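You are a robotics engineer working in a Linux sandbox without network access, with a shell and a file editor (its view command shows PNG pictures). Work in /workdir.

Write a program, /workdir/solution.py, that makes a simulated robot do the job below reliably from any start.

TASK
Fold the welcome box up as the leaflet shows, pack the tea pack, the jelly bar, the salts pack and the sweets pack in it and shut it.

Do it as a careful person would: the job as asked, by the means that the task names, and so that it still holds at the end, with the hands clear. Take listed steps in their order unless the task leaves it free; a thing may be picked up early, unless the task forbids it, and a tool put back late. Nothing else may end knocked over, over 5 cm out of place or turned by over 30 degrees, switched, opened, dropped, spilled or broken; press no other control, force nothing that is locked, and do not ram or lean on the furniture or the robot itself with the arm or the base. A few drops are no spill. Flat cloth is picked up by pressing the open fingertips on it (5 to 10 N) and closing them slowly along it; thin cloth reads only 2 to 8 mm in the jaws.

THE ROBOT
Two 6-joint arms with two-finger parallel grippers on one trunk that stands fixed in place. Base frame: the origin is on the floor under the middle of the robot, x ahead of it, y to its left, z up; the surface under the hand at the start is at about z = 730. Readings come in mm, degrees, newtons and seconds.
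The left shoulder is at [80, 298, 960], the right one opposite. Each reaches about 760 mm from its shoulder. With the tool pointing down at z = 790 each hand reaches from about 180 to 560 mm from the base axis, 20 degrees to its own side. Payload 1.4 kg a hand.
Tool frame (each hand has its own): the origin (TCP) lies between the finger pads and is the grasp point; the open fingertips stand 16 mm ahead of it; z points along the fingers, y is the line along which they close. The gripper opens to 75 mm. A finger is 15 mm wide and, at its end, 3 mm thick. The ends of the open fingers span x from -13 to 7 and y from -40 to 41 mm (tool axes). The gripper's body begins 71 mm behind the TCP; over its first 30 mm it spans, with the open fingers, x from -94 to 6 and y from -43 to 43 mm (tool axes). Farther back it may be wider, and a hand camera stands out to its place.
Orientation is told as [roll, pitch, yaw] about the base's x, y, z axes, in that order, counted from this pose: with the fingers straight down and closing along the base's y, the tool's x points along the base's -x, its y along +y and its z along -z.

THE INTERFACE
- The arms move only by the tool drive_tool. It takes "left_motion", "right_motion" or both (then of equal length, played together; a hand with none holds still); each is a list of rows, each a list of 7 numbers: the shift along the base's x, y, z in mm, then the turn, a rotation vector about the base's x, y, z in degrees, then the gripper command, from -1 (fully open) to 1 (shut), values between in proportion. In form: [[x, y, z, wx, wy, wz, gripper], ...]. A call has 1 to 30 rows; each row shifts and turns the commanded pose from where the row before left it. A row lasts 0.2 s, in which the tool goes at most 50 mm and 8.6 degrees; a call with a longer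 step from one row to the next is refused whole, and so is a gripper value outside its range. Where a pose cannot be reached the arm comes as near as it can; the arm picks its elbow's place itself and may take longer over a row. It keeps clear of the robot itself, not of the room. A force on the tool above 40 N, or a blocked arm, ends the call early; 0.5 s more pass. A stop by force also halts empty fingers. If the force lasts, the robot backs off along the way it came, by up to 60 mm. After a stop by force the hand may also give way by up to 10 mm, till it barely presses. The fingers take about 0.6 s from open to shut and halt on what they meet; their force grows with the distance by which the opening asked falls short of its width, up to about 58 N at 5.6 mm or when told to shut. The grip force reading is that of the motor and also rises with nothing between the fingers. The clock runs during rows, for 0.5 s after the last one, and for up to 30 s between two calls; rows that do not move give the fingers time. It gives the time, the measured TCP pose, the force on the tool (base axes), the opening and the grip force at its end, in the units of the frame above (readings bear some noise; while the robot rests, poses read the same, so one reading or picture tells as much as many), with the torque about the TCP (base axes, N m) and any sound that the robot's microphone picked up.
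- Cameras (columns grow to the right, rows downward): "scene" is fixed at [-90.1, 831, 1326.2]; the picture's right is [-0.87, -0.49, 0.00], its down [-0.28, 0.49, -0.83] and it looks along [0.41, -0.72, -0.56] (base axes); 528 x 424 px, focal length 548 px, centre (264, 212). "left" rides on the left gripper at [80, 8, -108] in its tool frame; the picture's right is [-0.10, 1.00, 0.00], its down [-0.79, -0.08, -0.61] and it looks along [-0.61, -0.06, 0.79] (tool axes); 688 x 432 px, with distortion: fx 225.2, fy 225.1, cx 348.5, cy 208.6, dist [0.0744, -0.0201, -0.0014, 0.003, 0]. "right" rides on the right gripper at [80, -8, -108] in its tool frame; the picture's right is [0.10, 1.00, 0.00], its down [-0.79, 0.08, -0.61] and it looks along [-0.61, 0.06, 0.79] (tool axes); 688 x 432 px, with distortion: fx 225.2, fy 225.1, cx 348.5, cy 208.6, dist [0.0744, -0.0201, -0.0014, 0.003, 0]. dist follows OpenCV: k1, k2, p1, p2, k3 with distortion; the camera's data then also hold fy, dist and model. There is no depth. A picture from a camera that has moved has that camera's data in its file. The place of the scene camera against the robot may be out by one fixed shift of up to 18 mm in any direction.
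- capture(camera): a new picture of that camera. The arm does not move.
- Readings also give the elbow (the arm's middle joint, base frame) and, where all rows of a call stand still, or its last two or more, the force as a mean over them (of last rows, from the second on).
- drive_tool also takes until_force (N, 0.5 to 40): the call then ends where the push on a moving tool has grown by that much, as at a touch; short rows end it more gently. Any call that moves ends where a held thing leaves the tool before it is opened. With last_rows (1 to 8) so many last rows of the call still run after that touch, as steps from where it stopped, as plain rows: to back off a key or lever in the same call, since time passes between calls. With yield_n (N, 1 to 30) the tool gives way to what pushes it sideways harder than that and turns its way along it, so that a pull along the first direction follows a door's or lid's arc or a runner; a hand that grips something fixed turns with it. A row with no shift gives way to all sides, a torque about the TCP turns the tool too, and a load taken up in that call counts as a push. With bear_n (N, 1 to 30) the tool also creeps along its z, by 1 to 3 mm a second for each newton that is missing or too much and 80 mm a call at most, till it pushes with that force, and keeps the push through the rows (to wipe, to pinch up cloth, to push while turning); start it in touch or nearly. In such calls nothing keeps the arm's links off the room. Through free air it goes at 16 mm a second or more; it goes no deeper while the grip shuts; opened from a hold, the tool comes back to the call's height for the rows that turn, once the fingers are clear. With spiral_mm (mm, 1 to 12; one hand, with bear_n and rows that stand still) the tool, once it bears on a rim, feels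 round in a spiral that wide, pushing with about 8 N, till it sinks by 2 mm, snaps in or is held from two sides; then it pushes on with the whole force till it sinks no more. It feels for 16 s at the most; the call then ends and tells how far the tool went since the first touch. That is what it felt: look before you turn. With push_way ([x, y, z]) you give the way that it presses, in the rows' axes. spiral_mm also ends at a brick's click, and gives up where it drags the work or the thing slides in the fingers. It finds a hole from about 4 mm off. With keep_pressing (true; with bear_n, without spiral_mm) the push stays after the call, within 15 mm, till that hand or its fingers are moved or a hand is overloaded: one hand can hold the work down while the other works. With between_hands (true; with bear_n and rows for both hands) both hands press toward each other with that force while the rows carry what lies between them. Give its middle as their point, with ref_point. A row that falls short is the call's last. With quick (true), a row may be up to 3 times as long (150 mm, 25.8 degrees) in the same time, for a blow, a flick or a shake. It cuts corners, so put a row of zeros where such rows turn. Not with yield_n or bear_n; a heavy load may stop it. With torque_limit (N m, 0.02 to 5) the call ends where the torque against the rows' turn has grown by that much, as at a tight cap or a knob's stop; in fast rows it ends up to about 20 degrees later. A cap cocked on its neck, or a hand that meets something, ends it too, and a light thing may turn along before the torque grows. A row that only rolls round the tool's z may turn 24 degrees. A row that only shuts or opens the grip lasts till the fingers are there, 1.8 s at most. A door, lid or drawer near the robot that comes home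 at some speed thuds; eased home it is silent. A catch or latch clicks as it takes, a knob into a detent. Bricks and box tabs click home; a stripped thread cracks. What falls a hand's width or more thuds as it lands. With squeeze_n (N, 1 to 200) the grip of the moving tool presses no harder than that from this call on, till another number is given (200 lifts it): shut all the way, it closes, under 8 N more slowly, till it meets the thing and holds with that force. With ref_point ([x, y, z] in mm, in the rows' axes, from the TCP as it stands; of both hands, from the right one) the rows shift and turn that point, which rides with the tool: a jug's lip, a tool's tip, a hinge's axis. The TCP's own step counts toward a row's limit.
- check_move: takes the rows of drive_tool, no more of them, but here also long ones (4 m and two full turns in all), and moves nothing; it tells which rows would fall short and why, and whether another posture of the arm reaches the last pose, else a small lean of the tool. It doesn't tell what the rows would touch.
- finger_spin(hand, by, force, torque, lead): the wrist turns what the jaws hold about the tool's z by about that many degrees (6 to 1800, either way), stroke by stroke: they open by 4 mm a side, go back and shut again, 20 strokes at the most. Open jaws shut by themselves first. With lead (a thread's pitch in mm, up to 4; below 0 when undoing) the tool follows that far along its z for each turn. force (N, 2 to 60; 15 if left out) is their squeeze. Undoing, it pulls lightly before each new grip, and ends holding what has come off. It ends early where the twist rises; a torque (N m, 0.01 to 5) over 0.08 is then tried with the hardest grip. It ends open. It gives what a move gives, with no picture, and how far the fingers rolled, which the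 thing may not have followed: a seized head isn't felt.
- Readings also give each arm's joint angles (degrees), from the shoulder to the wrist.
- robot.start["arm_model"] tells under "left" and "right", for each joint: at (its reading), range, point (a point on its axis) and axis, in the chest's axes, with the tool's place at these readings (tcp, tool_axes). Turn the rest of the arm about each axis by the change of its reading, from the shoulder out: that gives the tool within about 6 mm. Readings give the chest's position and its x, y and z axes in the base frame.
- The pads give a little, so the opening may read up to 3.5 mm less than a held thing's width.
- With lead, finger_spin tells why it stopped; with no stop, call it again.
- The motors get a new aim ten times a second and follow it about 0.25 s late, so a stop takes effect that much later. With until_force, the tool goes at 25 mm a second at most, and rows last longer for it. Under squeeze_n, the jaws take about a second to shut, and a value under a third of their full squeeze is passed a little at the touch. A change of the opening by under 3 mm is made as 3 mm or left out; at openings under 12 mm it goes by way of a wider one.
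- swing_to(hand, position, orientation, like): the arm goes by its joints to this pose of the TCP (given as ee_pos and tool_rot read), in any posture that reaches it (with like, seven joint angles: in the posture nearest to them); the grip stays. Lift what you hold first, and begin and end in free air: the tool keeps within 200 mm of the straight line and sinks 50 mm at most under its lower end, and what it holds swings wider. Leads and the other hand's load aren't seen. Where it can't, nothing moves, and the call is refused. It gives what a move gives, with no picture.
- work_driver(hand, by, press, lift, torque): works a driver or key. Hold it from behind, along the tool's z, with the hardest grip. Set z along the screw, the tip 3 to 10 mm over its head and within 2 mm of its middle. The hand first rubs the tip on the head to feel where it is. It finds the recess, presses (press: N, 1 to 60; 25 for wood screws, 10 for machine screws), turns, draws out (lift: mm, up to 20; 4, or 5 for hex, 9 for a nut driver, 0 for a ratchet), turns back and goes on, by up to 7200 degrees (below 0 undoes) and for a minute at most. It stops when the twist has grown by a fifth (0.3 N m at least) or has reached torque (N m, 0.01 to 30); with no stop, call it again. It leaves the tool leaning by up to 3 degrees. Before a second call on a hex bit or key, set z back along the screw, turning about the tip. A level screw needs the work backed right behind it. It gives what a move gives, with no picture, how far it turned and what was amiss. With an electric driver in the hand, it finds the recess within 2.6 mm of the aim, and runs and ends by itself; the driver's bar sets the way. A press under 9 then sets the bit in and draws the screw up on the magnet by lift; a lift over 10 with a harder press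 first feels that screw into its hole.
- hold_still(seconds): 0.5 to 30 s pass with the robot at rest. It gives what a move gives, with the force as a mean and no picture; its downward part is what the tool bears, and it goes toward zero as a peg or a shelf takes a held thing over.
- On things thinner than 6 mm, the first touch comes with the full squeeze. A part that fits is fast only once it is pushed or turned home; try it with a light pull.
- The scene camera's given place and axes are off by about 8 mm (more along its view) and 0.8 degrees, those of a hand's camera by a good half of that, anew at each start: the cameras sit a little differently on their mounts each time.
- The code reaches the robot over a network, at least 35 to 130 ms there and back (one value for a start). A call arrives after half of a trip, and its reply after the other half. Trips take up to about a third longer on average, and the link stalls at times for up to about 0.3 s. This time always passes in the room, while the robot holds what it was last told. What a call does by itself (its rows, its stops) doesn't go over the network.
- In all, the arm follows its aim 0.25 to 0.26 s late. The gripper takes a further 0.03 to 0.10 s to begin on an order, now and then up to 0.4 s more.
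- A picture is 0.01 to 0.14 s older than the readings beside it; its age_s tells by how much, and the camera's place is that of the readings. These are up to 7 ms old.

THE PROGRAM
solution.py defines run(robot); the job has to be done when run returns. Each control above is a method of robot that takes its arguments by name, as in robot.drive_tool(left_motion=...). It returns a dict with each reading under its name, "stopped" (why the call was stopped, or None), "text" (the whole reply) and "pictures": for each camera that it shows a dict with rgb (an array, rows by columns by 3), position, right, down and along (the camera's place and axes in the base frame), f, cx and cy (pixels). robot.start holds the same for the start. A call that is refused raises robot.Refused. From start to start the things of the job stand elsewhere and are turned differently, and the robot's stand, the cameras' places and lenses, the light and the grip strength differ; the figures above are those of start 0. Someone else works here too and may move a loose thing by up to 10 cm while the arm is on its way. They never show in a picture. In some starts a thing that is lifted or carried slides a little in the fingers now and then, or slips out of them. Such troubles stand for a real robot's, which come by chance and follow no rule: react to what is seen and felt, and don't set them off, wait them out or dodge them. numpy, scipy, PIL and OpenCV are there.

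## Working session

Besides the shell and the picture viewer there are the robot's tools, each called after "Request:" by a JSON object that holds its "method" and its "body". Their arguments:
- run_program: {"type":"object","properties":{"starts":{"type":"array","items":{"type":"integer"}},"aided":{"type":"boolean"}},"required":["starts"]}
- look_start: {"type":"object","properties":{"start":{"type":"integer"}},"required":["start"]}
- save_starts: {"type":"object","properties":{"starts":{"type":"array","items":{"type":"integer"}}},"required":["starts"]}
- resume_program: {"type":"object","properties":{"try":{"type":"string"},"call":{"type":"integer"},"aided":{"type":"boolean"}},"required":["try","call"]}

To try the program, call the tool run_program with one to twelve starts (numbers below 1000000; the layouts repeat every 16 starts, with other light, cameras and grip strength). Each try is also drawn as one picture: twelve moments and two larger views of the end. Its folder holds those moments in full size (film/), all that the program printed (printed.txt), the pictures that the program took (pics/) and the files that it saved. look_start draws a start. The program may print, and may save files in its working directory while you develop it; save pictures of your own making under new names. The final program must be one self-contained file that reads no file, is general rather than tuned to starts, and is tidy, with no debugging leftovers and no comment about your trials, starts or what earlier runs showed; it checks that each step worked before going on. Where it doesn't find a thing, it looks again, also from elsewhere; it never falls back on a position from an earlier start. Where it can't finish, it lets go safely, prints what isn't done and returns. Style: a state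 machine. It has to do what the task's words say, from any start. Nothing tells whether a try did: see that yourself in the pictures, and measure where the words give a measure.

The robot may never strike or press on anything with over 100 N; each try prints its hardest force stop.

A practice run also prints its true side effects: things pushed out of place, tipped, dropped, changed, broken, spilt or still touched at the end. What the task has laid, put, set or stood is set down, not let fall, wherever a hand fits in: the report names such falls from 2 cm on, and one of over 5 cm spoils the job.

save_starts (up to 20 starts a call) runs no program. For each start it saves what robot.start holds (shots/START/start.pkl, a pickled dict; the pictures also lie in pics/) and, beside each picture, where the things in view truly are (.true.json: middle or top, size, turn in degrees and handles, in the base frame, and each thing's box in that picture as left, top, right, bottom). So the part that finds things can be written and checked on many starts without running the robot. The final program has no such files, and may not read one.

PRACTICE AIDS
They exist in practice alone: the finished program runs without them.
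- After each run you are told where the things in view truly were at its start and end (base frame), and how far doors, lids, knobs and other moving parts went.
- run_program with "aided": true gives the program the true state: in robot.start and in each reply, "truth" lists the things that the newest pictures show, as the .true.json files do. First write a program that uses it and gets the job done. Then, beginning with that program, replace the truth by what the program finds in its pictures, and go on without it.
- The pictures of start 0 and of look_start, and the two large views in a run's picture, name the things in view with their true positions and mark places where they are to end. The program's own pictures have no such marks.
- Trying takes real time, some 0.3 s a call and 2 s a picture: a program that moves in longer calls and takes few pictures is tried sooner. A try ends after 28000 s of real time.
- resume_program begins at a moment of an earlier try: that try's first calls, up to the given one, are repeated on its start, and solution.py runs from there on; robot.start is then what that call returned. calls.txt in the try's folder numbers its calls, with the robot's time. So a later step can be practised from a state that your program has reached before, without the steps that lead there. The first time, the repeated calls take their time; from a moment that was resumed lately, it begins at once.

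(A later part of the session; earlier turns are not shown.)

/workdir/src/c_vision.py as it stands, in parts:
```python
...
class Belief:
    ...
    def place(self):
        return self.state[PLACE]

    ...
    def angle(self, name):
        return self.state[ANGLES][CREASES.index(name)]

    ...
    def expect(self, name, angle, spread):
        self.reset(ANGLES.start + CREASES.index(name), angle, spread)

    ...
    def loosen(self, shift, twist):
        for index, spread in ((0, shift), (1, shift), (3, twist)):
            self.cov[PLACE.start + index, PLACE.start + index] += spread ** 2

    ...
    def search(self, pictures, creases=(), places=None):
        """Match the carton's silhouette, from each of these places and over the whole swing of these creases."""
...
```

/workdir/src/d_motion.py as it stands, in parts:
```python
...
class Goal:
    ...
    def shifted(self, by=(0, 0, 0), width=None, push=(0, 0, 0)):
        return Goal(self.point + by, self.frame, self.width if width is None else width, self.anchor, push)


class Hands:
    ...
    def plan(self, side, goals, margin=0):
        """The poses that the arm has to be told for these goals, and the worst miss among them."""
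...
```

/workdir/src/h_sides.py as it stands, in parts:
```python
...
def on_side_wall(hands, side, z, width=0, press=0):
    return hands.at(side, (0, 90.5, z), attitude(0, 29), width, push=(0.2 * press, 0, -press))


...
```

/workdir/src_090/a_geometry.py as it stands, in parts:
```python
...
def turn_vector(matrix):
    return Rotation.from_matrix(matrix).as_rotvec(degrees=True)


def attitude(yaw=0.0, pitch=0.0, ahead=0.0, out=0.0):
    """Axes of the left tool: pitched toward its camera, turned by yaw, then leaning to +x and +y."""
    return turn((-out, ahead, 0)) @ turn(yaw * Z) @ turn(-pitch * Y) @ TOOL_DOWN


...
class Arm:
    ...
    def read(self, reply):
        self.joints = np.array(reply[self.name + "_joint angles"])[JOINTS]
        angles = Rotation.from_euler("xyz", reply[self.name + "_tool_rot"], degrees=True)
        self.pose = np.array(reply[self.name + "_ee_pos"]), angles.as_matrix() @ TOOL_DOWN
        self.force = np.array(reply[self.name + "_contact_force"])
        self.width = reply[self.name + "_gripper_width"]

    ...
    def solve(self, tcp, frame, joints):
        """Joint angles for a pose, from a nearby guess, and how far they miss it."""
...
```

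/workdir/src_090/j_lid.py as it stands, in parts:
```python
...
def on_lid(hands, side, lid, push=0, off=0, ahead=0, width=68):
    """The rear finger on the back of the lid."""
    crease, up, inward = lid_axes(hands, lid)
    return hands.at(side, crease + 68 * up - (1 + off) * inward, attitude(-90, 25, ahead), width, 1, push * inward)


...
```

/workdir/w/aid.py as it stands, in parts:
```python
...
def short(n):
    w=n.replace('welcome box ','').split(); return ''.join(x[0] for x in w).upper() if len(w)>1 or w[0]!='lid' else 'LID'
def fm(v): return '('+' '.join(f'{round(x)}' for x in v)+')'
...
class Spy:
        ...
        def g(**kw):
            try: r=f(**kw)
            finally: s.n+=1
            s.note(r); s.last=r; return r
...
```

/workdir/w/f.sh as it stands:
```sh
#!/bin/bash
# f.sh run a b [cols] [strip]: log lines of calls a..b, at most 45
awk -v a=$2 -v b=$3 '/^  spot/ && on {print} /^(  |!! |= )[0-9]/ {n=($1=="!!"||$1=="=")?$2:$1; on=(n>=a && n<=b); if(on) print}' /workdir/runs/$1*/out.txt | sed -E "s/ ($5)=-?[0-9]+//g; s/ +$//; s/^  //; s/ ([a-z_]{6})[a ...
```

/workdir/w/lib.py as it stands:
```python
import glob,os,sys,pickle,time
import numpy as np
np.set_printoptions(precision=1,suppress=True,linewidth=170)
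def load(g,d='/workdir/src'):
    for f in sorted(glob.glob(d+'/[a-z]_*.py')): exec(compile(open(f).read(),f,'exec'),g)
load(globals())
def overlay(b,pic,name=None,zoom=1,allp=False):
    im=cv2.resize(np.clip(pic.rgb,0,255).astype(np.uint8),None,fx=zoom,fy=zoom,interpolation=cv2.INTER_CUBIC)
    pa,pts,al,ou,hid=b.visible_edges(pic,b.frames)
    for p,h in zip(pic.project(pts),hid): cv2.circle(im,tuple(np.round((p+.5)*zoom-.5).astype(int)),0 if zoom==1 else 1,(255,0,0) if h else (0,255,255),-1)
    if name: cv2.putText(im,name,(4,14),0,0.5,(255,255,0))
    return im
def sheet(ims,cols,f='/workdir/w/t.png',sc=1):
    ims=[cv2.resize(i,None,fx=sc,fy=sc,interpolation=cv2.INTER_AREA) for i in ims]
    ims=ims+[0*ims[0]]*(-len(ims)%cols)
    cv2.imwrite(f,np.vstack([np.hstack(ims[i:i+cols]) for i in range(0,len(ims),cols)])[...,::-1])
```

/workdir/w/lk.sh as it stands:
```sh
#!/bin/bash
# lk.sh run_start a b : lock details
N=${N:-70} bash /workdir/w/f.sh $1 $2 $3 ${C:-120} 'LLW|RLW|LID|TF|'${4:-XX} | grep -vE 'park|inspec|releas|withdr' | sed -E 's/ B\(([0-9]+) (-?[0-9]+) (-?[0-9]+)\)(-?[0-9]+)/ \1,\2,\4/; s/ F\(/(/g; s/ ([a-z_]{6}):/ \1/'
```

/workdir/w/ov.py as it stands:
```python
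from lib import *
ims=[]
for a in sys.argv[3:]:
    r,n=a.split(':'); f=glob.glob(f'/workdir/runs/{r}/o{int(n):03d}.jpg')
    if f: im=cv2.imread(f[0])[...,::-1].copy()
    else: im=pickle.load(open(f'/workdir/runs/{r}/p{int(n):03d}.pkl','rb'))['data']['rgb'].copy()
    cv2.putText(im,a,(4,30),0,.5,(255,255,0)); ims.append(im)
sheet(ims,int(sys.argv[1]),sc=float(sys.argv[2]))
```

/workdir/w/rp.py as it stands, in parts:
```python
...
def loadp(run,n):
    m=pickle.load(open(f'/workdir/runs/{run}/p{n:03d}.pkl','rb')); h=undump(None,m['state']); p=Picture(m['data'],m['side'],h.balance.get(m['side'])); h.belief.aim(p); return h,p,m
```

View /workdir/runs/093_start14/film.png

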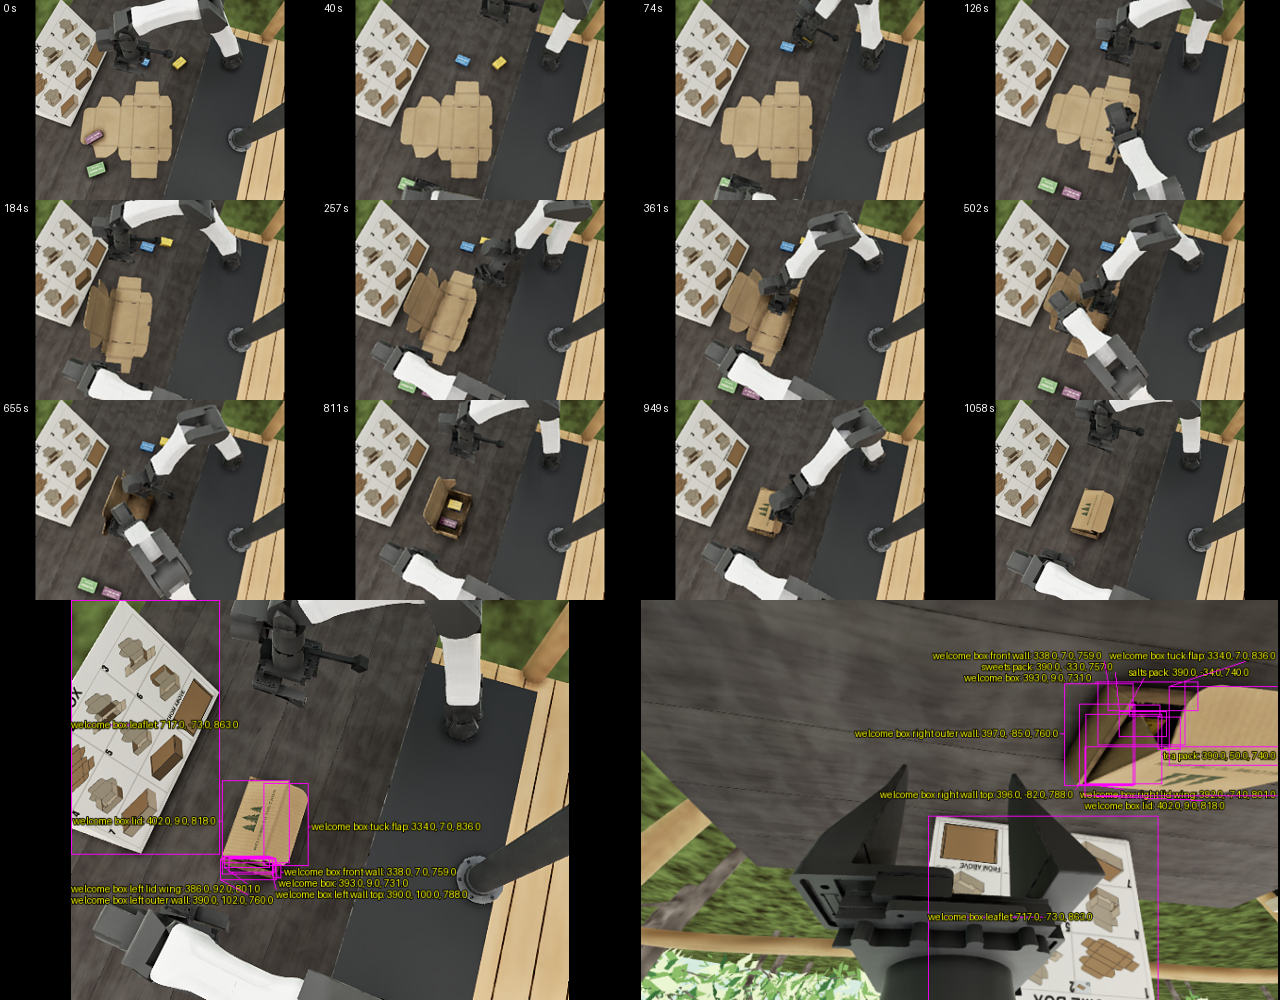

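```bash
cd /workdir; C=135 N=95 bash w/lk.sh 093_start0 345 441 'LBE|RBE|BW' | grep -v "look l" | cut -c1-125
```

```text
346 stand_41 r(-12 56 110)(-2 0 1) 379,-4,-6 FW=66 RFE=84 ROW=40
347 stand_42 look r d (3 -2 -1) err (-2 3 0)
348 stand_44 r(-11 56 74)(-1 0 0) 379,-4,-6 FW=66 LFE=91 RFE=84 ROW=40
349 stand_46 r(-14 56 20)(0 -1 1) 379,-4,-6 FW=66 LFE=91 RFE=84 ROW=40
350 stand_49 r(-12 55 1)(-3 -2 9) 379,-4,-6 FW=66 LFE=91 RFE=84 ROW=40
351 stand_50 r(-12 57 0)(-4 0 18) 379,-4,-6 FW=66 LFE=91 RFE=84 ROW=40
352 stand_53 look r d (1 1 1) err (-3 3 0)
353 stand_57 r(-14 56 1)(-6 0 15) w44.7 378,-3,-6 FW=92 LFE=91 RFE=89 ROW=38
354 stand_57 r(-16 56 1)(-5 0 17) w42.9 379,-3,-6 FW=92 LFE=91 RFE=89 ROW=38
355 stand_69 l(6 95 86)(-1 0 0) w36.3 379,-3,-6 FW=92 LFE=91 LOW=35 RFE=89 ROW=38
357 stand_72 l(32 98 29)(0 0 0) w36.3 379,-3,-6 FW=92 LFE=91 LOW=35 RFE=89 ROW=38
358 stand_73 l(30 94 28)(-1 0 0) w1.1 382,-1,-4 FW=91 LFE=90 LOW=34 RFE=88 ROW=37
359 stand_76 l(20 94 16)(2 -2 7) w1.1 382,-1,-4 FW=92 LFE=90 LOW=34 RFE=88 ROW=37
360 stand_77 l(16 59 12)(1 -2 18) w1.1 382,-1,-4 FW=92 LFE=90 LOW=34 RFE=88 ROW=37
364 lock:306 look r d (-3 -1 1) err (-6 1 -1)
365 roll_s140 r(-2 192 42)(0 1 0) 383,-1,-4 LFE=90 LOW=34 ROW=37
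366 roll_s141 r(-1 167 37)(0 0 1) 383,-1,-4 LFE=90 LOW=34 RFE=88 ROW=37
367 roll_s142 r(-1 93 76)(0 0 0) w30.4 383,-1,-4 LFE=90 LOW=34 RFE=90 ROW=88
368 measur132 look r d (1 -2 0) err (-3 5 0)
369 roll_s147 r(-5 83 74)(0 -3 1) w30.1 383,-1,-4 LFE=90 LOW=34 RFE=90 RIW=12 ROW=90 RWT=28
370 measur132 look r d (1 0 0) err (-3 6 0)
371 roll_s147 r(-5 79 69)(0 -2 2) w30.4 383,-1,-4 LFE=90 LOW=34 RFE=90 RIW=13 ROW=90 RWT=48
372 measur132 look r d (1 0 0) err (-3 7 0)
373 roll_s147 r(-5 77 61)(0 -2 4) w30.4 383,-1,-4 LFE=90 LOW=34 RFE=90 RIW=21 ROW=90 RWT=66
374 measur132 look r d (1 0 0) err (-3 7 0) RWT~74/66 RIW~11/21
375 roll_s156 r(-5 76 59)(-1 -2 5) w30.4 383,-1,-4 LFE=90 LOW=34 RFE=90 RIW=25 ROW=90 RWT=70
376 roll_s156 r(-4 83 59)(0 1 3) w27.5 383,-1,-4 LFE=90 LOW=34 RFE=89 RIW=20 ROW=86 RWT=77
377 roll_s156 r(-4 89 58)(0 2 3) w27.5 383,-1,-4 LFE=90 LOW=34 RFE=89 RIW=19 ROW=82 RWT=78
378 roll_s156 r(-4 90 58)(0 2 6) w25.1 383,-1,-4 LFE=90 LOW=34 RFE=89 RIW=20 ROW=80 RWT=78
379 roll_s156 r(-5 82 60)(1 -1 2) w27.9 383,-1,-4 LFE=90 LOW=34 RFE=89 RIW=17 ROW=85 RWT=78
380 roll_s156 r(-4 67 61)(0 -1 2) w31.0 383,-1,-4 LFE=90 LOW=34 RFE=90 RIW=17 ROW=90 RWT=74
381 roll_s156 r(-3 67 51)(2 0 2) w34.1 383,-1,-4 LFE=90 LOW=34 RFE=90 RIW=45 ROW=90 RWT=70
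382 roll_s156 r(-3 71 38)(0 1 2) w31.2 383,-1,-4 LFE=90 LOW=34 RFE=90 RIW=74 ROW=90 RWT=66
383 roll_s156 r(-3 75 32)(0 1 2) w24.4 383,-1,-4 LFE=90 LOW=34 RFE=90 RIW=88 ROW=90 RWT=64
384 roll_s156 r(-3 80 30)(0 3 2) w18.0 383,-1,-4 LFE=90 LOW=34 RFE=90 RIW=100 ROW=89 RWT=61
385 roll_s156 r(-2 85 30)(-1 -1 2) w11.4 383,-1,-4 LFE=90 LOW=34 RFE=90 RIW=110 ROW=90 RWT=60
386 pinch_164 r(-2 92 30)(-2 -1 5) w6.2 383,0,-4 LFE=90 LOW=34 RFE=90 RIW=118 ROW=90 RWT=60
387 stroke179 r(-2 91 30)(-1 -1 4) w6.2 383,0,-4 LFE=90 LOW=34 RFE=90 RIW=119 ROW=90 RWT=60
388 stroke182 r(-2 92 29)(-3 -2 14) w6.2 383,0,-4 LFE=90 LOW=34 RFE=90 RIW=119 ROW=90 RWT=60
389 stroke182 r(0 92 19)(-3 -1 15) w6.4 384,0,-4 LFE=90 LOW=34 RFE=90 RIW=120 ROW=90 RWT=59
390 stroke183 r(0 92 20)(-1 0 8) w6.4 384,0,-3 LFE=90 LOW=34 RFE=90 RIW=120 ROW=90 RWT=59
391 stroke178 r(-1 90 23)(2 2 0) w8.4 383,0,-4 LFE=90 LOW=34 RFE=90 RIW=123 ROW=90 RWT=53
392 stroke179 r(-1 91 23)(0 1 -3) w5.5 383,0,-4 LFE=90 LOW=34 RFE=90 RIW=126 ROW=90 RWT=53
393 stroke182 r(-1 93 20)(-2 1 12) w5.5 383,0,-4 LFE=90 LOW=34 RFE=90 RIW=126 ROW=90 RWT=53
394 stroke182 r(-2 93 18)(-6 -1 26) w5.7 383,0,-4 LFE=90 LOW=34 RFE=90 RIW=126 ROW=90 RWT=54
395 stroke183 r(0 91 20)(-1 -1 8) w5.7 383,0,-4 LFE=90 LOW=34 RFE=90 RIW=126 ROW=90 RWT=54
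396 stroke178 r(-1 90 23)(1 2 -3) w7.7 383,0,-4 LFE=90 LOW=34 RFE=90 RIW=125 ROW=90 RWT=51
397 stroke179 r(-1 91 24)(2 1 0) w5.5 383,0,-4 LFE=90 LOW=34 RFE=90 RIW=127 ROW=90 RWT=52
398 stroke182 r(-3 93 19)(-3 2 17) w5.5 383,0,-4 LFE=90 LOW=34 RFE=90 RIW=126 ROW=90 RWT=53
399 stroke182 r(-4 94 15)(-7 0 28) w5.5 383,0,-4 LFE=90 LOW=34 RFE=90 RIW=126 ROW=90 RWT=54
400 stroke183 r(-1 92 21)(-4 -2 13) w5.5 383,0,-4 LFE=90 LOW=34 RFE=90 RIW=126 ROW=90 RWT=54
= 410 review 0.71  err (-2 3 0) FW~83/nan BW~81/nan LOW~28/28 RFE~90/84 RBE~89/80 ROW~52/52 RWT~8/39 RIW~102/71
413 stand_69 l(-4 96 79)(0 0 0) w36.3 374,-3,-6 FW=82 LFE=90 LOW=28 RWT=39
415 stand_72 l(22 100 19)(0 0 0) w36.3 374,-3,-6 FW=82 LFE=90 LOW=28 RWT=39
416 stand_73 l(20 98 19)(0 1 0) w1.1 382,4,-4 FW=82 LFE=90 LOW=28 RWT=39
417 stand_76 l(18 90 22)(-1 0 11) w1.1 372,0,-10/5 FW=82 LFE=97 LOW=28 RWT=39
418 stand_77 l(11 64 8)(-3 -1 14) w1.1 372,8,-8 FW=82 LFE=92 LOW=28 RWT=39
419 lock:306 look r d (1 -3 1) err (-3 -3 1) RWT~7/39
420 push_s20 r(-17 165 5)(0 -1 0) w70.4 372,8,-8 LFE=92 LOW=28 RFE=83 RIW=71 ROW=49 RWT=39
421 push_s21 r(-13 91 50)(0 0 0) w70.4 372,9,-8 LFE=92 LOW=28 RFE=88 RIW=71 ROW=81 RWT=39
422 roll_s156 r(0 73 73)(-1 -1 1) w20.9 373,11,-9/2 LFE=93 LOW=28 RFE=88 RIW=71 ROW=82 RWT=39
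423 roll_s156 r(0 75 68)(-3 -1 4) w20.9 373,11,-9/1 LFE=93 LOW=28 RFE=88 RIW=71 ROW=80 RWT=39
424 roll_s156 r(-1 90 58)(-2 -1 8) w18.7 373,11,-9 LFE=93 LOW=28 RFE=85 RIW=82 ROW=67 RWT=28
425 roll_s156 r(-1 93 56)(-3 0 12) w16.7 373,11,-9 LFE=93 LOW=28 RFE=85 RIW=90 ROW=68 RWT=21
426 roll_s156 r(3 76 59)(-3 -1 6) w23.8 374,11,-8 LFE=93 LOW=28 RFE=117 RIW=77 ROW=83 RWT=32
427 roll_s156 r(6 59 56)(-1 -1 2) w26.8 374,11,-8 LFE=93 LOW=28 RFE=116 RIW=86 ROW=88 RWT=25
428 roll_s156 r(6 59 53)(-3 0 12) w24.9 374,11,-8 LFE=93 LOW=28 RFE=120 RIW=98 ROW=90 RWT=14
429 roll_s156 r(6 62 53)(-6 -3 16) w22.2 374,11,-8 LFE=93 LOW=28 RFE=116 RIW=117 ROW=91 RWT=-6
= 439 review 0.70  err (-2 3 0) FW~82/nan BW~80/nan LOW~24/27 LWT~5/0 LIW~-3/1 ROW~53/52 RWT~5/16 RIW~85/76
```

```bash
cd /workdir; cat w/rl.py; python3 w/rl.py 093 | cut -c1-230
```

```text
import re,sys,glob
for run in sys.argv[1:]:
  for f in sorted(glob.glob(f'/workdir/runs/{run}*/out.txt'),key=lambda s:int(re.search(r'start(\d+)',s)[1])):
    L=open(f).read().split('\n'); i=0; hold=''
    B=lambda l:(lambda m:[int(m[k]) for k in (1,2,4)])(re.search(r'B\((-?\d+) (-?\d+) (-?\d+)\)(-?\d+)',l))
    A=lambda l,k:(re.search(r' '+k+r'=(-?\d+)',l) or [0,'-'])[1]
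    while i<len(L):
        l=L[i]
        if re.match(r'  \d+ (stand_back|clamp_side_wall|stand_front|hold_\w+)',l) and ' look' not in l: hold=l.split()[1][:7]+' '+re.search(r'[lr]\([^)]*\)',l)[0]+re.search(r'F\([^)]*\)',l)[0][1:]
        if re.match(r'  \d+ roll_side',l):
            R=[]
            while i<len(L) and not L[i].startswith('#'):
                R.append(L[i]); i+=1
            r=[x for x in R if re.match(r'  \d+ roll_side',x)]; s='R' if ' r(' in r[0] else 'L'; k=r[3:] if len(r)>12 else r
            b0=B(r[0]); b=B(k[min(3,len(k)-1)]); p=[x for x in R if re.match(r'  \d+ pinch_flat',x)] or r[-1:]
            print(f.split('/')[-2][:3],f.split('start')[1][:2].strip('/'),r[0].split()[0],s,hold,'d',*[x-y for x,y in zip(b,b0)],'T',*[A(x,s+'WT') for x in k[:7]],'>',A(p[-1],s+'WT'),A(p[-1],s+'IW'),'FW',next((A(x,'FW') for x in R if A(x,'FW')!='-'),'-'),'clk' if any('click, click' in x for x in R) else 'c1' if any('click' in x for x in R) else '---')
        i+=1
093 0 365 R stand_b l(16 59 12)(1 -2 18) d 0 0 0 T 28 48 66 70 77 78 78 > 60 118 FW 92 ---
093 0 422 R stand_b l(11 64 8)(-3 -1 14) d 0 0 0 T 39 39 28 21 32 25 14 > -6 117 FW 88 ---
093 0 451 R stand_b l(18 63 11)(-5 0 17) d 0 0 -1 T 16 16 13 - 14 17 10 > 51 127 FW 84 ---
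093 0 498 R stand_b l(19 57 8)(-2 0 14) d 0 0 0 T 25 25 20 > 20 94 FW 82 ---
093 0 538 R stand_b l(20 56 18)(0 0 23) d 2 0 1 T 23 29 22 10 11 26 > 26 85 FW - ---
093 0 588 R stand_b l(27 53 17)(-1 -1 12) d 0 2 0 T 6 14 42 38 44 45 55 > 38 143 FW 71 ---
093 2 319 R stand_b l(20 55 20)(-6 0 19) d 0 2 -1 T 19 25 32 42 54 65 71 > 62 117 FW 87 clk
093 2 367 L clamp_s r(-1 92 21)(-1 0 14) d 0 0 0 T 16 25 34 42 49 63 72 > 74 107 FW 87 clk
093 5 284 R stand_b l(16 55 10)(-3 -1 15) d 0 1 0 T 18 29 38 46 55 65 83 > 76 104 FW 86 clk
093 5 336 L clamp_s r(1 95 20)(-2 0 12) d 0 0 0 T 19 35 54 91 92 96 96 > 72 108 FW 87 clk
093 6 295 R stand_b l(18 57 12)(-5 -2 18) d 0 2 -1 T 25 40 58 71 79 84 85 > 77 103 FW 87 clk
093 6 342 L clamp_s r(0 91 20)(-1 0 14) d 0 0 0 T 14 30 43 57 82 93 96 > 75 106 FW 87 clk
093 8 306 R stand_b l(21 52 16)(-4 -1 16) d -1 2 -1 T 25 31 43 56 67 68 79 > 68 112 FW 86 clk
093 8 352 L clamp_s r(-2 91 22)(-1 0 12) d 1 0 0 T 35 55 82 83 94 95 85 > 74 107 FW 87 clk
093 12 284 R stand_b l(19 53 16)(-6 -1 18) d 0 1 -1 T 22 39 49 60 68 82 87 > 71 109 FW 87 clk
093 12 330 L clamp_s r(-2 92 21)(-2 0 15) d 0 0 0 T 24 35 45 57 68 73 95 > 75 106 FW 87 clk
093 13 262 R stand_b l(16 54 13)(-4 -5 15) d -1 3 -1 T 28 39 52 72 85 88 90 > 75 105 FW 87 clk
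093 13 312 L clamp_s r(-1 94 22)(-4 -1 12) d 0 0 0 T 17 32 43 63 92 93 96 > 75 105 FW 87 clk
093 14 324 R stand_b l(24 56 19)(-5 -1 17) d 1 1 -1 T 26 36 54 70 76 77 79 > 70 110 FW 84 ---
093 14 393 L clamp_s r(2 92 19)(-2 0 12) d 0 0 0 T 18 31 41 48 58 68 71 > 74 106 FW 89 clk
093 19 311 R stand_b l(19 50 18)(-4 -2 14) d 0 1 0 T 25 37 50 63 70 68 88 > 72 109 FW 84 ---
093 19 384 L clamp_s r(-2 92 22)(-2 0 10) d -1 0 1 T 24 32 39 52 71 68 95 > 73 107 FW 87 clk
```

```bash
cd /workdir; for s in 2 5 6 8 12 13 14 19; do python3 - $s <<'P'
import re,sys
L=open(f'/workdir/runs/093_start{sys.argv[1]}/out.txt').read().split('\n')
out=[];k=0;prev=None
A=lambda l,k:(re.search(r' '+k+r'=(-?\d+)',l) or [0,'-'])[1]
for l in L:
    if re.match(r'  \d+ roll_side:156',l):
        s='R' if ' r(' in l else 'L'
        if s!=prev: 
            if out: print(sys.argv[1],prev,' '.join(out))
            out=[];k=0;prev=s
        k+=1
        if k<=7:
            p=re.search(r'[lr]\(-?\d+ (-?\d+) (-?\d+)\)',l); out.append(f"{p[1]},{p[2]}:{A(l,s+'OW')}/{A(l,s+'WT')}/{A(l,s+'IW')}")
print(sys.argv[1],prev,' '.join(out))
P
done; C=135 N=95 bash w/lk.sh 093_start14 334 386 'LBE|RBE|BW|LFE|LOW' | grep -v "look l" | cut -c1-110 | tail -28
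```

```text
2 R 76,64:90/65/14 82,64:85/71/11 92,60:76/83/10 95,60:73/85/10 84,64:81/80/7 66,64:90/73/10 66,52:90/64/47
2 L 75,62:90/72/10 87,62:80/78/9 98,56:70/96/9 100,56:67/98/8 88,61:78/84/6 69,62:90/78/5 70,51:89/101/13
5 R 72,64:90/65/13 84,61:78/83/11 94,59:71/88/10 96,58:68/90/10 87,60:74/90/8 68,61:90/78/7 67,51:90/71/40
5 L 80,57:90/91/8 87,57:86/92/7 95,56:80/96/6 99,55:77/96/6 87,58:85/94/6 71,57:90/90/6 71,44:89/101/24
6 R 74,60:90/71/20 81,60:85/79/16 89,59:78/84/15 91,59:75/85/15 82,60:82/82/12 64,61:90/77/11 67,47:90/86/33
6 L 80,59:90/82/10 88,58:83/93/9 97,56:77/96/7 103,56:70/98/5 89,59:80/95/5 71,58:90/89/5 72,46:90/103/18
8 R 76,63:90/67/20 81,64:88/68/15 89,61:80/79/15 91,61:78/80/15 82,63:85/76/12 66,65:90/72/12 67,50:90/69/49
8 L 77,58:90/82/10 81,59:87/83/8 89,56:80/94/8 94,56:76/95/8 82,60:85/85/6 64,60:90/83/5 65,46:89/101/15
12 R 72,63:90/68/14 82,61:80/82/11 91,59:73/87/10 93,58:71/89/10 83,62:78/85/7 65,63:90/75/6 66,51:90/74/39
12 L 74,63:90/68/12 81,64:85/73/9 95,57:70/95/9 98,56:68/97/8 83,61:80/86/6 64,62:90/81/5 67,49:88/101/13
13 R 74,62:90/72/14 84,61:81/85/11 91,60:76/88/10 95,59:72/90/9 85,61:78/89/7 67,63:90/79/5 69,49:90/86/30
13 L 81,58:90/92/9 88,59:84/93/7 96,57:77/96/6 98,57:75/96/6 87,60:83/91/6 69,60:90/85/5 71,46:90/103/21
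14 R 70,60:90/70/19 78,61:84/76/17 85,59:82/77/16 89,59:79/79/16 81,60:84/79/15 65,61:90/75/12 66,49:90/70/47
14 L 75,63:90/68/12 86,63:83/71/11 99,56:68/95/10 101,56:66/97/8 87,62:78/83/5 69,63:90/76/4 70,49:89/101/13
19 R 73,62:90/70/15 80,64:88/68/9 90,59:79/88/9 94,58:76/89/9 84,62:82/85/7 68,62:90/80/8 69,50:90/83/32
19 L 76,62:90/71/11 84,64:86/68/8 96,57:72/95/9 102,55:68/98/8 84,64:82/80/5 65,63:90/78/5 68,50:88/100/11
342 roll_s156 r(-1 79 31)(-1 1 2) w24.6 376,5,-1 RFE=89 RIW=87 ROW=89 RWT=72
343 roll_s156 r(0 81 29)(-1 0 0) w16.8 376,5,-1 RFE=89 RIW=94 ROW=89 RWT=72
344 roll_s156 r(1 85 29)(-2 -2 0) w11.3 376,5,-1 RFE=90 RIW=103 ROW=90 RWT=70
345 pinch_164 r(1 90 28)(-1 0 4) w6.2 377,5,-1 RFE=90 RIW=110 ROW=90 RWT=70
346 stroke179 r(2 90 29)(0 0 1) w6.2 377,5,-1 RFE=90 RIW=110 ROW=90 RWT=70
347 stroke182 r(1 91 27)(-3 1 12) w6.2 377,5,-1 RFE=90 RIW=109 ROW=90 RWT=71
348 stroke182 r(3 91 20)(-5 -2 17) w6.6 377,6,-1 RFE=90 RIW=100 ROW=90 RWT=81
349 stroke183 r(4 90 22)(-1 -1 5) w6.2 377,6,-1 RFE=90 RIW=99 ROW=90 RWT=81
350 stroke178 r(1 91 25)(0 -1 -1) w8.6 377,6,-1 RFE=90 RIW=102 ROW=90 RWT=77
351 stroke179 r(2 90 27)(1 0 1) w6.2 378,5,0 RFE=90 RIW=105 ROW=90 RWT=76
352 stroke182 r(1 92 24)(-3 -1 15) w5.9 378,6,0 RFE=90 RIW=105 ROW=90 RWT=75
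353 stroke182 r(1 92 22)(-6 -2 27) w6.2 378,6,0 RFE=90 RIW=102 ROW=90 RWT=78
354 stroke183 r(3 91 25)(-4 -2 8) w6.2 378,6,0 RFE=90 RIW=102 ROW=90 RWT=78
355 stroke179 r(3 90 27)(0 0 -1) w6.2 378,6,0 RFE=90 RIW=102 ROW=90 RWT=78
356 stroke182 r(1 91 23)(-4 0 19) w5.9 378,6,0 RFE=90 RIW=102 ROW=90 RWT=78
357 stroke182 r(0 93 18)(-8 -1 29) w6.2 378,6,0 RFE=90 RIW=95 ROW=90 RWT=86
358 stroke183 r(4 91 24)(-3 -1 8) w6.2 379,5,0 RFE=90 RIW=93 ROW=90 RWT=87
= 368 review 0.77  err (-1 -7 -1) FW~85/nan BW~89/nan LOW~38/37 ROW~84/90 RWT~66/85 RIW~83/94
371 grip_s189 r(1 90 95)(0 0 1) w49.9 379,5,1 FW=84 RFE=89 RIW=94 ROW=90 RWT=85
372 grip_s190 look r d (1 -5 1) err (-1 -6 -2) RWT~66/85 RIW~83/94
373 grip_s191 r(4 91 31)(1 0 2) w39.8 379,5,1 FW=84 RFE=89 RIW=94 ROW=90 RWT=85
374 grip_s192 r(3 90 30)(0 2 0) w6.2 379,5,1 FW=84 RFE=90 RIW=96 ROW=90 RWT=84
375 stroke179 r(3 90 30)(1 1 0) w6.2 379,5,1 FW=84 RFE=90 RIW=96 ROW=90 RWT=84
376 stroke182 r(2 92 27)(-4 -2 14) w6.2 379,5,1 FW=84 RFE=90 RIW=96 ROW=90 RWT=85
377 stroke182 r(3 92 24)(-7 -1 25) w6.2 379,5,1 FW=84 RFE=90 RIW=93 ROW=90 RWT=88 click, click
378 stroke183 r(4 92 26)(-2 -1 5) w6.2 379,5,1 FW=86 RFE=90 RIW=93 ROW=90 RWT=88
= 384 review 0.77  err (-1 -8 -1) FW~87/nan BW~86/nan LOW~37/36
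```

```bash
cd /workdir; for s in 0 2 5 6 8 14 19; do python3 - $s <<'P'
import re,sys
L=open(f'/workdir/runs/093_start{sys.argv[1]}/out.txt').read().split('\n')
out=[];k=0
A=lambda l,k:(re.search(r' '+k+r'=(-?\d+)',l) or [0,'-'])[1]
for l in L:
    if re.match(r'  \d+ (roll_side:156|pinch_flat|stand_back:77)',l):
        k+=1
        if k in(1,2,5,8,9,13): out.append(f"[T{A(l,'RWT')} I{A(l,'RIW')} F{A(l,'FW')} B{A(l,'BW')} fe{A(l,'RFE')} be{A(l,'RBE')}]")
print(sys.argv[1],' '.join(out))
P
done; sed -n 1,112p src/b_carton.py | grep -n -iE "ear|top|inner|CARD" | head -30
```

```text
0 [T- I- F92 B- fe88 be80] [T70 I25 F- B- fe90 be94] [T78 I20 F- B- fe89 be88] [T70 I45 F- B- fe90 be95] [T66 I74 F- B- fe90 be93] [T60 I118 F- B- fe90 be90]
2 [T- I- F92 B- fe88 be83] [T65 I14 F- B- fe96 be90] [T85 I10 F- B- fe85 be88] [T64 I47 F- B- fe96 be90] [T63 I80 F- B- fe90 be89] [T62 I117 F- B- fe90 be90]
5 [T- I- F91 B- fe87 be84] [T65 I13 F- B- fe94 be90] [T90 I10 F- B- fe85 be88] [T71 I40 F- B- fe96 be90] [T74 I72 F- B- fe89 be89] [T76 I104 F- B- fe90 be90]
6 [T- I- F92 B- fe88 be83] [T71 I20 F- B- fe92 be90] [T85 I15 F- B- fe87 be88] [T86 I33 F- B- fe92 be90] [T90 I53 F- B- fe89 be89] [T77 I103 F- B- fe90 be90]
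8 [T- I- F92 B- fe88 be84] [T67 I20 F- B- fe96 be90] [T80 I15 F- B- fe87 be89] [T69 I49 F- B- fe95 be90] [T68 I77 F- B- fe92 be90] [T68 I112 F- B- fe90 be90]
14 [T- I- F92 B- fe89 be83] [T70 I19 F- B- fe97 be90] [T79 I16 F- B- fe87 be89] [T70 I47 F- B- fe95 be90] [T71 I74 F- B- fe91 be90] [T70 I110 F- B- fe90 be90]
19 [T- I- F92 B- fe89 be82] [T70 I15 F- B- fe90 be90] [T89 I9 F- B- fe87 be88] [T83 I32 F- B- fe93 be90] [T83 I60 F- B- fe90 be89] [T74 I100 F- B- fe92 be92]
5:CARD = 1.6
25:    ear = [(58, 90.5), (61, 140.5), (95.7, 140.5), (109.7, 116), (111.7, 90.5)]
28:            ("front ear", "front", 90.5, [(-x, y) for x, y in ear]),
29:            ("back ear", "back", 90.5, ear),
33:            ("top", ("outer", side), 150, [(-53, 150), (-53, 155), (53, 155), (53, 150)]),
34:            ("inner", ("top", side), 155, [(-53, 155), (-50, 209), (-18, 209), (18, 209), (50, 209), (53, 155)]),
81:                if name[0] == "inner" and abs(point[1]) > 208 and 16 < abs(point[0]) < 41:
97:    """How far along the rays from eye to points the nearest panel lies (1 = at the point, inf = none)."""
98:    nearest = np.full(len(points), np.inf)
111:        nearest = np.where(inside, np.minimum(nearest, share), nearest)
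112:    return nearest
```

```bash
cd /workdir; python3 w/ov.py 2 1.0 093_start0:356 093_start0:364 093_start0:374 093_start5:292 2>&1 | tail -2; ls runs/093_start5/o2[7-9]*; grep -E "^  (35[5-9]|36[0-4]) " runs/093_start0/out.txt | cut -c1-200; grep -E "^  27[4-9] " runs/093_start5/out.txt | cut -c1-200
```

```text
                         ~~~~^^^^^^^^^^^^^^^^^^^^^^^^^^^^^^^^^^^^^^^^^^^^^
FileNotFoundError: [Errno 2] No such file or directory: '/workdir/runs/093_start5/p292.pkl'
runs/093_start5/o271.jpg
runs/093_start5/o275.jpg
runs/093_start5/o283.jpg
runs/093_start5/o287.jpg
runs/093_start5/o289.jpg
runs/093_start5/o291.jpg
runs/093_start5/o293.jpg
runs/093_start5/o295.jpg
runs/093_start5/o297.jpg
  355 stand_back:69 l(6 95 86) e(-8 5 -5) F(-1 0 0) w36.3 B(379 -3 0)-6 FW=92 LBE=75 LFE=91 LOW=35 RBE=80 RFE=89 ROW=38 
  356 stand_back:70 look l d (1 -1 0) err (-5 2 0) FW~87/92
  357 stand_back:72 l(32 98 29) e(-7 5 -2) F(0 0 0) w36.3 B(379 -3 0)-6 FW=92 LBE=75 LFE=91 LOW=35 RBE=80 RFE=89 ROW=38 
  358 stand_back:73 l(30 94 28) e(-9 3 -3) F(-1 0 0) w1.1 B(382 -1 0)-4 FW=91 LBE=88 LFE=90 LOW=34 RBE=80 RFE=88 ROW=37 
  359 stand_back:76 l(20 94 16) e(-6 4 -5) F(2 -2 7) w1.1 B(382 -1 0)-4 FW=92 LBE=88 LFE=90 LOW=34 RBE=80 RFE=88 ROW=37 
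  360 stand_back:77 l(16 59 12) e(-10 10 -9) F(1 -2 18) w1.1 B(382 -1 0)-4 FW=92 LBE=87 LFE=90 LOW=34 RBE=80 RFE=88 ROW=37 
  361 release_front:84 r(-14 51 3) e(-1 3 2) F(-2 0 4) w40.7 B(382 -1 0)-4 FW=92 LBE=87 LFE=90 LOW=34 RBE=80 RFE=88 ROW=37 
  362 release_front:86 r(-20 55 109) e(-2 -3 -4) F(0 -1 -2) w72.6 B(383 -1 0)-4 BW=81 FW=92 LBE=87 LFE=90 LLW=-18 LOW=34 RFE=88 
  363 release_front:87 r(-36 241 128) e(-1 -1 -2) F(1 0 -1) w60.5 B(383 -1 0)-4 BW=81 FW=92 LBE=87 LFE=90 LLW=-18 LOW=34 
  364 lock:306 look r d (-3 -1 1) err (-6 1 -1) 
  274 stand_back:69 l(8 98 89) e(-5 8 -3) F(0 0 0) w36.1 B(377 -4 0)-5 FW=92 LBE=74 LFE=89 LOW=33 RBE=80 RFE=89 ROW=37 
  275 stand_back:70 look l d (1 1 1) err (-5 0 0) FW~86/92 LFE~84/89 RFE~83/89 ROW~42/37
  276 stand_back:72 l(33 98 29) e(-6 5 -3) F(0 0 0) w36.1 B(377 -4 0)-5 FW=92 LBE=74 LFE=89 LOW=33 RBE=80 RFE=89 ROW=37 
  277 stand_back:73 l(33 94 28) e(-6 3 -3) F(0 -1 1) w1.0 B(379 -3 0)-4 FW=91 LBE=88 LFE=87 LOW=33 RBE=80 RFE=87 ROW=37 
  278 stand_back:76 l(20 92 14) e(-7 3 -7) F(-1 -1 2) w1.0 B(379 -3 0)-4 FW=91 LBE=88 LFE=88 LOW=32 RBE=83 RFE=87 ROW=36 
  279 stand_back:77 l(16 55 10) e(-10 6 -11) F(-3 -1 15) w1.2 B(379 -3 0)-4 FW=91 LBE=87 LFE=87 LOW=32 RBE=84 RFE=87 ROW=36 
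```

```bash
cd /workdir/w; cat rp.py; cat > t1.py <<'E'
from rp import *
import re
for f in sorted(glob.glob('/workdir/runs/09[0-3]*/out.txt')+glob.glob('/workdir/runs/089*/out.txt')):
    run=f.split('/')[-2]; L=open(f).read().split('\n'); prev=''
    for i,l in enumerate(L):
        m=re.match(r'  (\d+) lock:\d+ look r',l)
        if m and any('stand_back' in x for x in L[i-5:i]):
            h,p,meta=loadp(run+'/',int(m[1])) if 0 else loadp(run,int(m[1]))
            b=h.belief; b.expect('back',85,6); b.expect(('back ear',RIGHT),82,5);b.expect('lid',b.angle('lid'),3); b.loosen(1,.4); b.fit(p)
            A={short(t['name']):t['now'] for t in meta['truth'] if 'now' in t}
            print(run,m[1],f"BW {b.angle('back'):.1f}/{A.get('BW',0):.1f} FW {b.angle('front'):.0f}/{A.get('FW',0):.0f} lid {b.angle('lid'):.0f}")
E
python3 t1.py 2>&1 | tail -30
```

```text
from aid import *
import aid
def loadp(run,n):
    m=pickle.load(open(f'/workdir/runs/{run}/p{n:03d}.pkl','rb')); h=undump(None,m['state']); p=Picture(m['data'],m['side'],h.balance.get(m['side'])); h.belief.aim(p); return h,p,m
090_start13 231 BW 91.3/88.0 FW 82/82 lid -3
090_start14 457 BW 87.9/87.3 FW 83/82 lid -2
090_start14 523 BW 88.7/86.6 FW 83/82 lid -2
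090_start14 605 BW 88.4/85.6 FW 83/82 lid -2
090_start14 682 BW 90.5/86.8 FW 83/82 lid -2
090_start2 335 BW 89.4/87.7 FW 83/82 lid -3
090_start2 404 BW 88.3/87.5 FW 92/91 lid -3
090_start2 459 BW 88.5/88.3 FW 88/87 lid -4
090_start4 372 BW 85.7/84.0 FW 82/92 lid -2
090_start4 418 BW 89.1/86.9 FW 90/89 lid -4
090_start4 465 BW 92.3/86.5 FW 88/88 lid -5
090_start4 512 BW 89.7/85.9 FW 87/86 lid -2
090_start5 315 BW 90.0/87.5 FW 83/82 lid -3
090_start5 411 BW 87.4/86.3 FW 83/82 lid -3
090_start7 326 BW 89.6/88.9 FW 83/82 lid -1
092_start13 232 BW 90.8/88.1 FW 82/82 lid -3
093_start0 364 BW 83.3/80.9 FW 91/92 lid -4
093_start0 419 BW 88.5/87.8 FW 83/82 lid 1
093_start0 448 BW 90.3/87.8 FW 83/82 lid -3
093_start0 495 BW 89.4/88.2 FW 83/82 lid -1
093_start0 535 BW 85.3/81.0 FW 81/81 lid -4
093_start0 585 BW 89.3/86.3 FW 82/81 lid -5
093_start12 283 BW 88.9/87.9 FW 82/82 lid -1
093_start13 261 BW 91.1/88.3 FW 83/82 lid -3
093_start14 323 BW 92.1/88.3 FW 84/82 lid -6
093_start19 310 BW 90.0/87.6 FW 82/82 lid -3
093_start2 318 BW 89.0/88.2 FW 83/82 lid -1
093_start5 283 BW 90.9/88.5 FW 85/83 lid -3
093_start6 294 BW 90.6/88.1 FW 83/83 lid -4
093_start8 305 BW 89.1/88.6 FW 82/82 lid -2
```

```bash
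cd /workdir/w; grep -h "^!!" ../runs/093_start{0,4}/out.txt | cut -c1-170; grep -h -A1 "blocked" ../runs/093_start0/calls.txt | head -3 | cut -c1-300; cat > t1.py <<'E'
from rp import *
h,p,m=loadp('093_start0',364); b=h.belief
def off(side,g):
    a=h.plan(side,[g.shifted()])[0][0]; c=h.plan(side,[g])[0][0]
    j0=h.arms[side].solve(a[0],a[1],h.arms[side].joints)[0]; j1=h.arms[side].solve(c[0],c[1],j0)[0]
    return f"{np.linalg.norm(c[0]-a[0]):.0f}mm {np.linalg.norm(turn_vector(c[1]@a[1].T)):.1f}deg j{fm(j1-j0)}"
for x in (320,358,394):
    b.place[[0,1,3]]=x,0,4
    print(x,'back',off(LEFT,h.at(LEFT,(-30,35,1.6),attitude(-90,25,-10,10),0,push=(0,1.5,-17))),'| front',off(LEFT,h.at(LEFT,(-25,35,1.6),attitude(-90,25,0,10),0,push=(0,0,-17))),
      '| stroke',off(RIGHT,on_side_wall(h,RIGHT,16,0,27)),'| lid',off(RIGHT,on_lid(h,RIGHT,91,18)))
    print('   alt',*[off(LEFT,h.at(LEFT,(-30,35,1.6),attitude(-90,25,a,o),0,push=(0,d,-f))) for a,o,d,f in((-10,10,1.5,15),(-5,8,1.5,17),(-10,4,1.5,17))],sep=' | ')
E
python3 t1.py
```

```text
!! 88 hold_down:32 stopped in row 4 (left hand): the arm was blocked (hand on something o (0 0 0) (0 0 0) 
!! 122 hold_down:32 stopped in row 4 (left hand): the arm was blocked (hand on something o (0 0 1) (0 1 0) 
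!! 221 lift_by_ear:69 stopped in row 17 (right hand): the held thing left the tool; the comm (0 0 0) (-1 0 0) 
!! 457 roll_side:156 stopped in row 3 (right hand): the held thing left the tool; the comma (0 0 0) (0 0 -1) 
!! 541 roll_side:156 stopped in row 2 (right hand): the held thing left the tool; the comma (0 1 0) (0 1 0) 
!! 550 release_pinch:94 stopped in row 2 (right hand): the force on the tool passed its limit  (-1 0 0) (-2 -2 4) 
!! 556 withdraw:133  (0 0 -1) (0 0 -1) row 1 (row 1: the arm would meet the robot's body; short by 6.0 mm and 0.0 degrees)
!! 87 hold_down:32 stopped in row 4 (left hand): the arm was blocked (hand on something o (0 0 -1) (-1 0 0) 
!! 102 hold_down:32 stopped in row 4 (left hand): the arm was blocked (hand on something o (0 0 1) (0 1 -1) 
!! 194 lift_by_ear:70 stopped in row 3 (right hand): the held thing left the tool; the comma (0 0 0) (0 0 0) 
320 back 102mm 19.8deg j(0 4 3 12 2 1) | front 76mm 14.6deg j(0 4 2 8 4 0) | stroke 70mm 12.0deg j(-1 6 3 4 -1 0) | lid 83mm 16.3deg j(0 5 3 8 -1 2)
   alt | 91mm 17.8deg j(0 4 3 11 2 1) | 92mm 17.8deg j(0 4 3 10 3 0) | 94mm 17.9deg j(0 4 3 10 1 1)
358 back 104mm 20.0deg j(0 5 3 12 3 1) | front 78mm 14.6deg j(0 4 3 7 4 0) | stroke 78mm 12.9deg j(-1 6 3 4 -1 0) | lid 86mm 16.7deg j(0 5 4 7 0 2)
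   alt | 93mm 17.9deg j(0 4 3 11 2 1) | 94mm 17.8deg j(0 5 3 10 3 0) | 96mm 18.2deg j(0 5 3 10 1 1)
394 back 106mm 20.1deg j(0 5 3 11 3 1) | front 81mm 14.7deg j(0 5 3 7 4 0) | stroke 86mm 13.8deg j(-1 7 3 4 -1 0) | lid 89mm 16.9deg j(0 5 4 7 0 2)
   alt | 95mm 18.0deg j(0 4 3 10 3 1) | 96mm 17.9deg j(0 5 3 9 4 0) | 99mm 18.4deg j(0 5 3 10 2 1)
```

```bash
cd /workdir; N=22 E=1 bash w/f.sh 093_start11 5 22 190 | cut -c1-190; N=16 E=1 bash w/f.sh 093_start15 49 66 210; grep -h "^!!" runs/093_start{2,8,19}/out.txt | grep slide | cut -c1-200; grep -B3 "^!!.*slide" runs/093_start2/out.txt | cut -c1-150
```

```text
= 5 review 0.73  err (1 -2 2)
spot jel (211 284 -88) 1.0 err (-3 -3 1)
spot swe (218 -248 -11) 1.5 err (9 -2 3)
8 hover:46 l(103 273 78) e(0 1 0) F(0 0 0) w54.0 B(307 12 0)38
9 hover:47 look l d (4 0 3) err (0 2 2)
spot jel (205 287 -88) 1.5 err (-9 0 1)
12 pick:62 l(101 269 64) e(6 -2 33) F(0 0 0) w54.0 B(307 12 0)38
!! 12 pick:62  (0 0 0) (0 0 0) row 2 (row 2: the arm would meet the robot's body; short by 16.0 mm and 0.0 degrees)
13 withdr:131 l(107 279 74) e(0 0 0) F(0 0 1) B(307 12 0)38
14 withdr:133 l(127 303 129) e(1 0 0) F(0 0 -1) B(307 12 0)38
15 withdr:131 r(-254 244 218) e(0 0 0) F(0 0 0) B(307 12 0)38
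16 withdr:133 r(-267 258 262) e(0 1 -1) F(0 1 -1) B(307 12 0)38
17 view_f:82 l(174 61 201) e(1 3 2) F(-2 1 0) | r(-48 200 198) e(-2 0 0) F(0 0 0) B(307 12 0)38
= 18 review 0.75  err (-3 0 2)
spot tea (397 315 87) 1.5 err (-11 0 2)
spot sal (597 -231 -79) 3.4 err (-1 9 0)
20 view_f:82 l(189 272 219) e(2 1 1) F(0 1 1) | r(-251 247 218) e(1 1 0) F(1 0 1) B(307 12 0)38
= 21 review 0.72  err (0 3 2)
spot jel (207 287 -87) 1.1 err (-7 0 2)
spot swe (215 -243 -12) 1.5 err (6 3 2)

50 align:212 l(-15 160 181) e(0 0 0) F(1 0 0) | r(9 181 179) e(0 0 0) F(0 0 0) B(340 10 0)-6
57 slide:76 l(-10 186 111) e(0 1 0) F(2 -1 0) | r(-8 185 111) e(2 0 0) F(0 0 0) B(340 10 0)-6
58 slide:78 look l d (-2 0 0) err (4 3 2)
59 slide:78 look r d (-1 0 0) err (4 4 2)
60 slide:80 l(-8 185 25) e(2 -1 2) F(0 -1 0) | r(-8 184 23) e(2 0 0) F(0 0 1) B(340 10 0)-6
65 slide:81 l(-7 186 1) e(3 1 -1) F(0 0 7) | r(-9 185 0) e(1 0 -1) F(-1 -2 12) B(340 10 0)-6
!! 65 slide:81  (0 0 7) (-1 -2 12) row 7 (row 7: the arm would meet the robot's body; short by 12.0 mm and 2.0 degrees)
66 withdr:131 l(-28 194 9) e(0 0 0) F(0 0 0) B(340 10 0)-6

!! 198 slide:90  (4 -1 8) (-3 -1 7) row 2 (row 2: the arm would meet the robot's body; short by 11.0 mm and 0.0 degrees)
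!! 185 slide:90  (5 0 9) (0 0 -1) row 2 (row 2: the arm would meet the robot's body; short by 9.0 mm and 0.0 degrees)
!! 190 slide:90  (4 0 10) (-8 -2 19) row 2 (row 2: the arm would meet the robot's body; short by 12.0 mm and 0.0 degrees)
  192 slide:81 l(-15 192 0) e(-4 7 -1) F(-1 1 12) | r(-11 184 1) e(0 1 0) F(0 -1 7) B(379 0 0)-7 RBE=8 RFE=8 
  193 slide:87 l(0 190 -1) e(10 5 -2) F(4 0 9) | r(-10 186 1) e(0 -1 0) F(-4 0 9) B(377 1 0)-3 RBE=8 RFE=8 
  198 slide:90 l(-9 192 -1) e(23 4 -2) F(4 -1 8) | r(-9 185 1) e(1 -2 0) F(-3 -1 7) B(375 2 0)-2 RBE=8 RFE=8 
!! 198 slide:90  (4 -1 8) (-3 -1 7) row 2 (row 2: the arm would meet the robot's body; short by 11.0 mm and 0.0 degrees)
```

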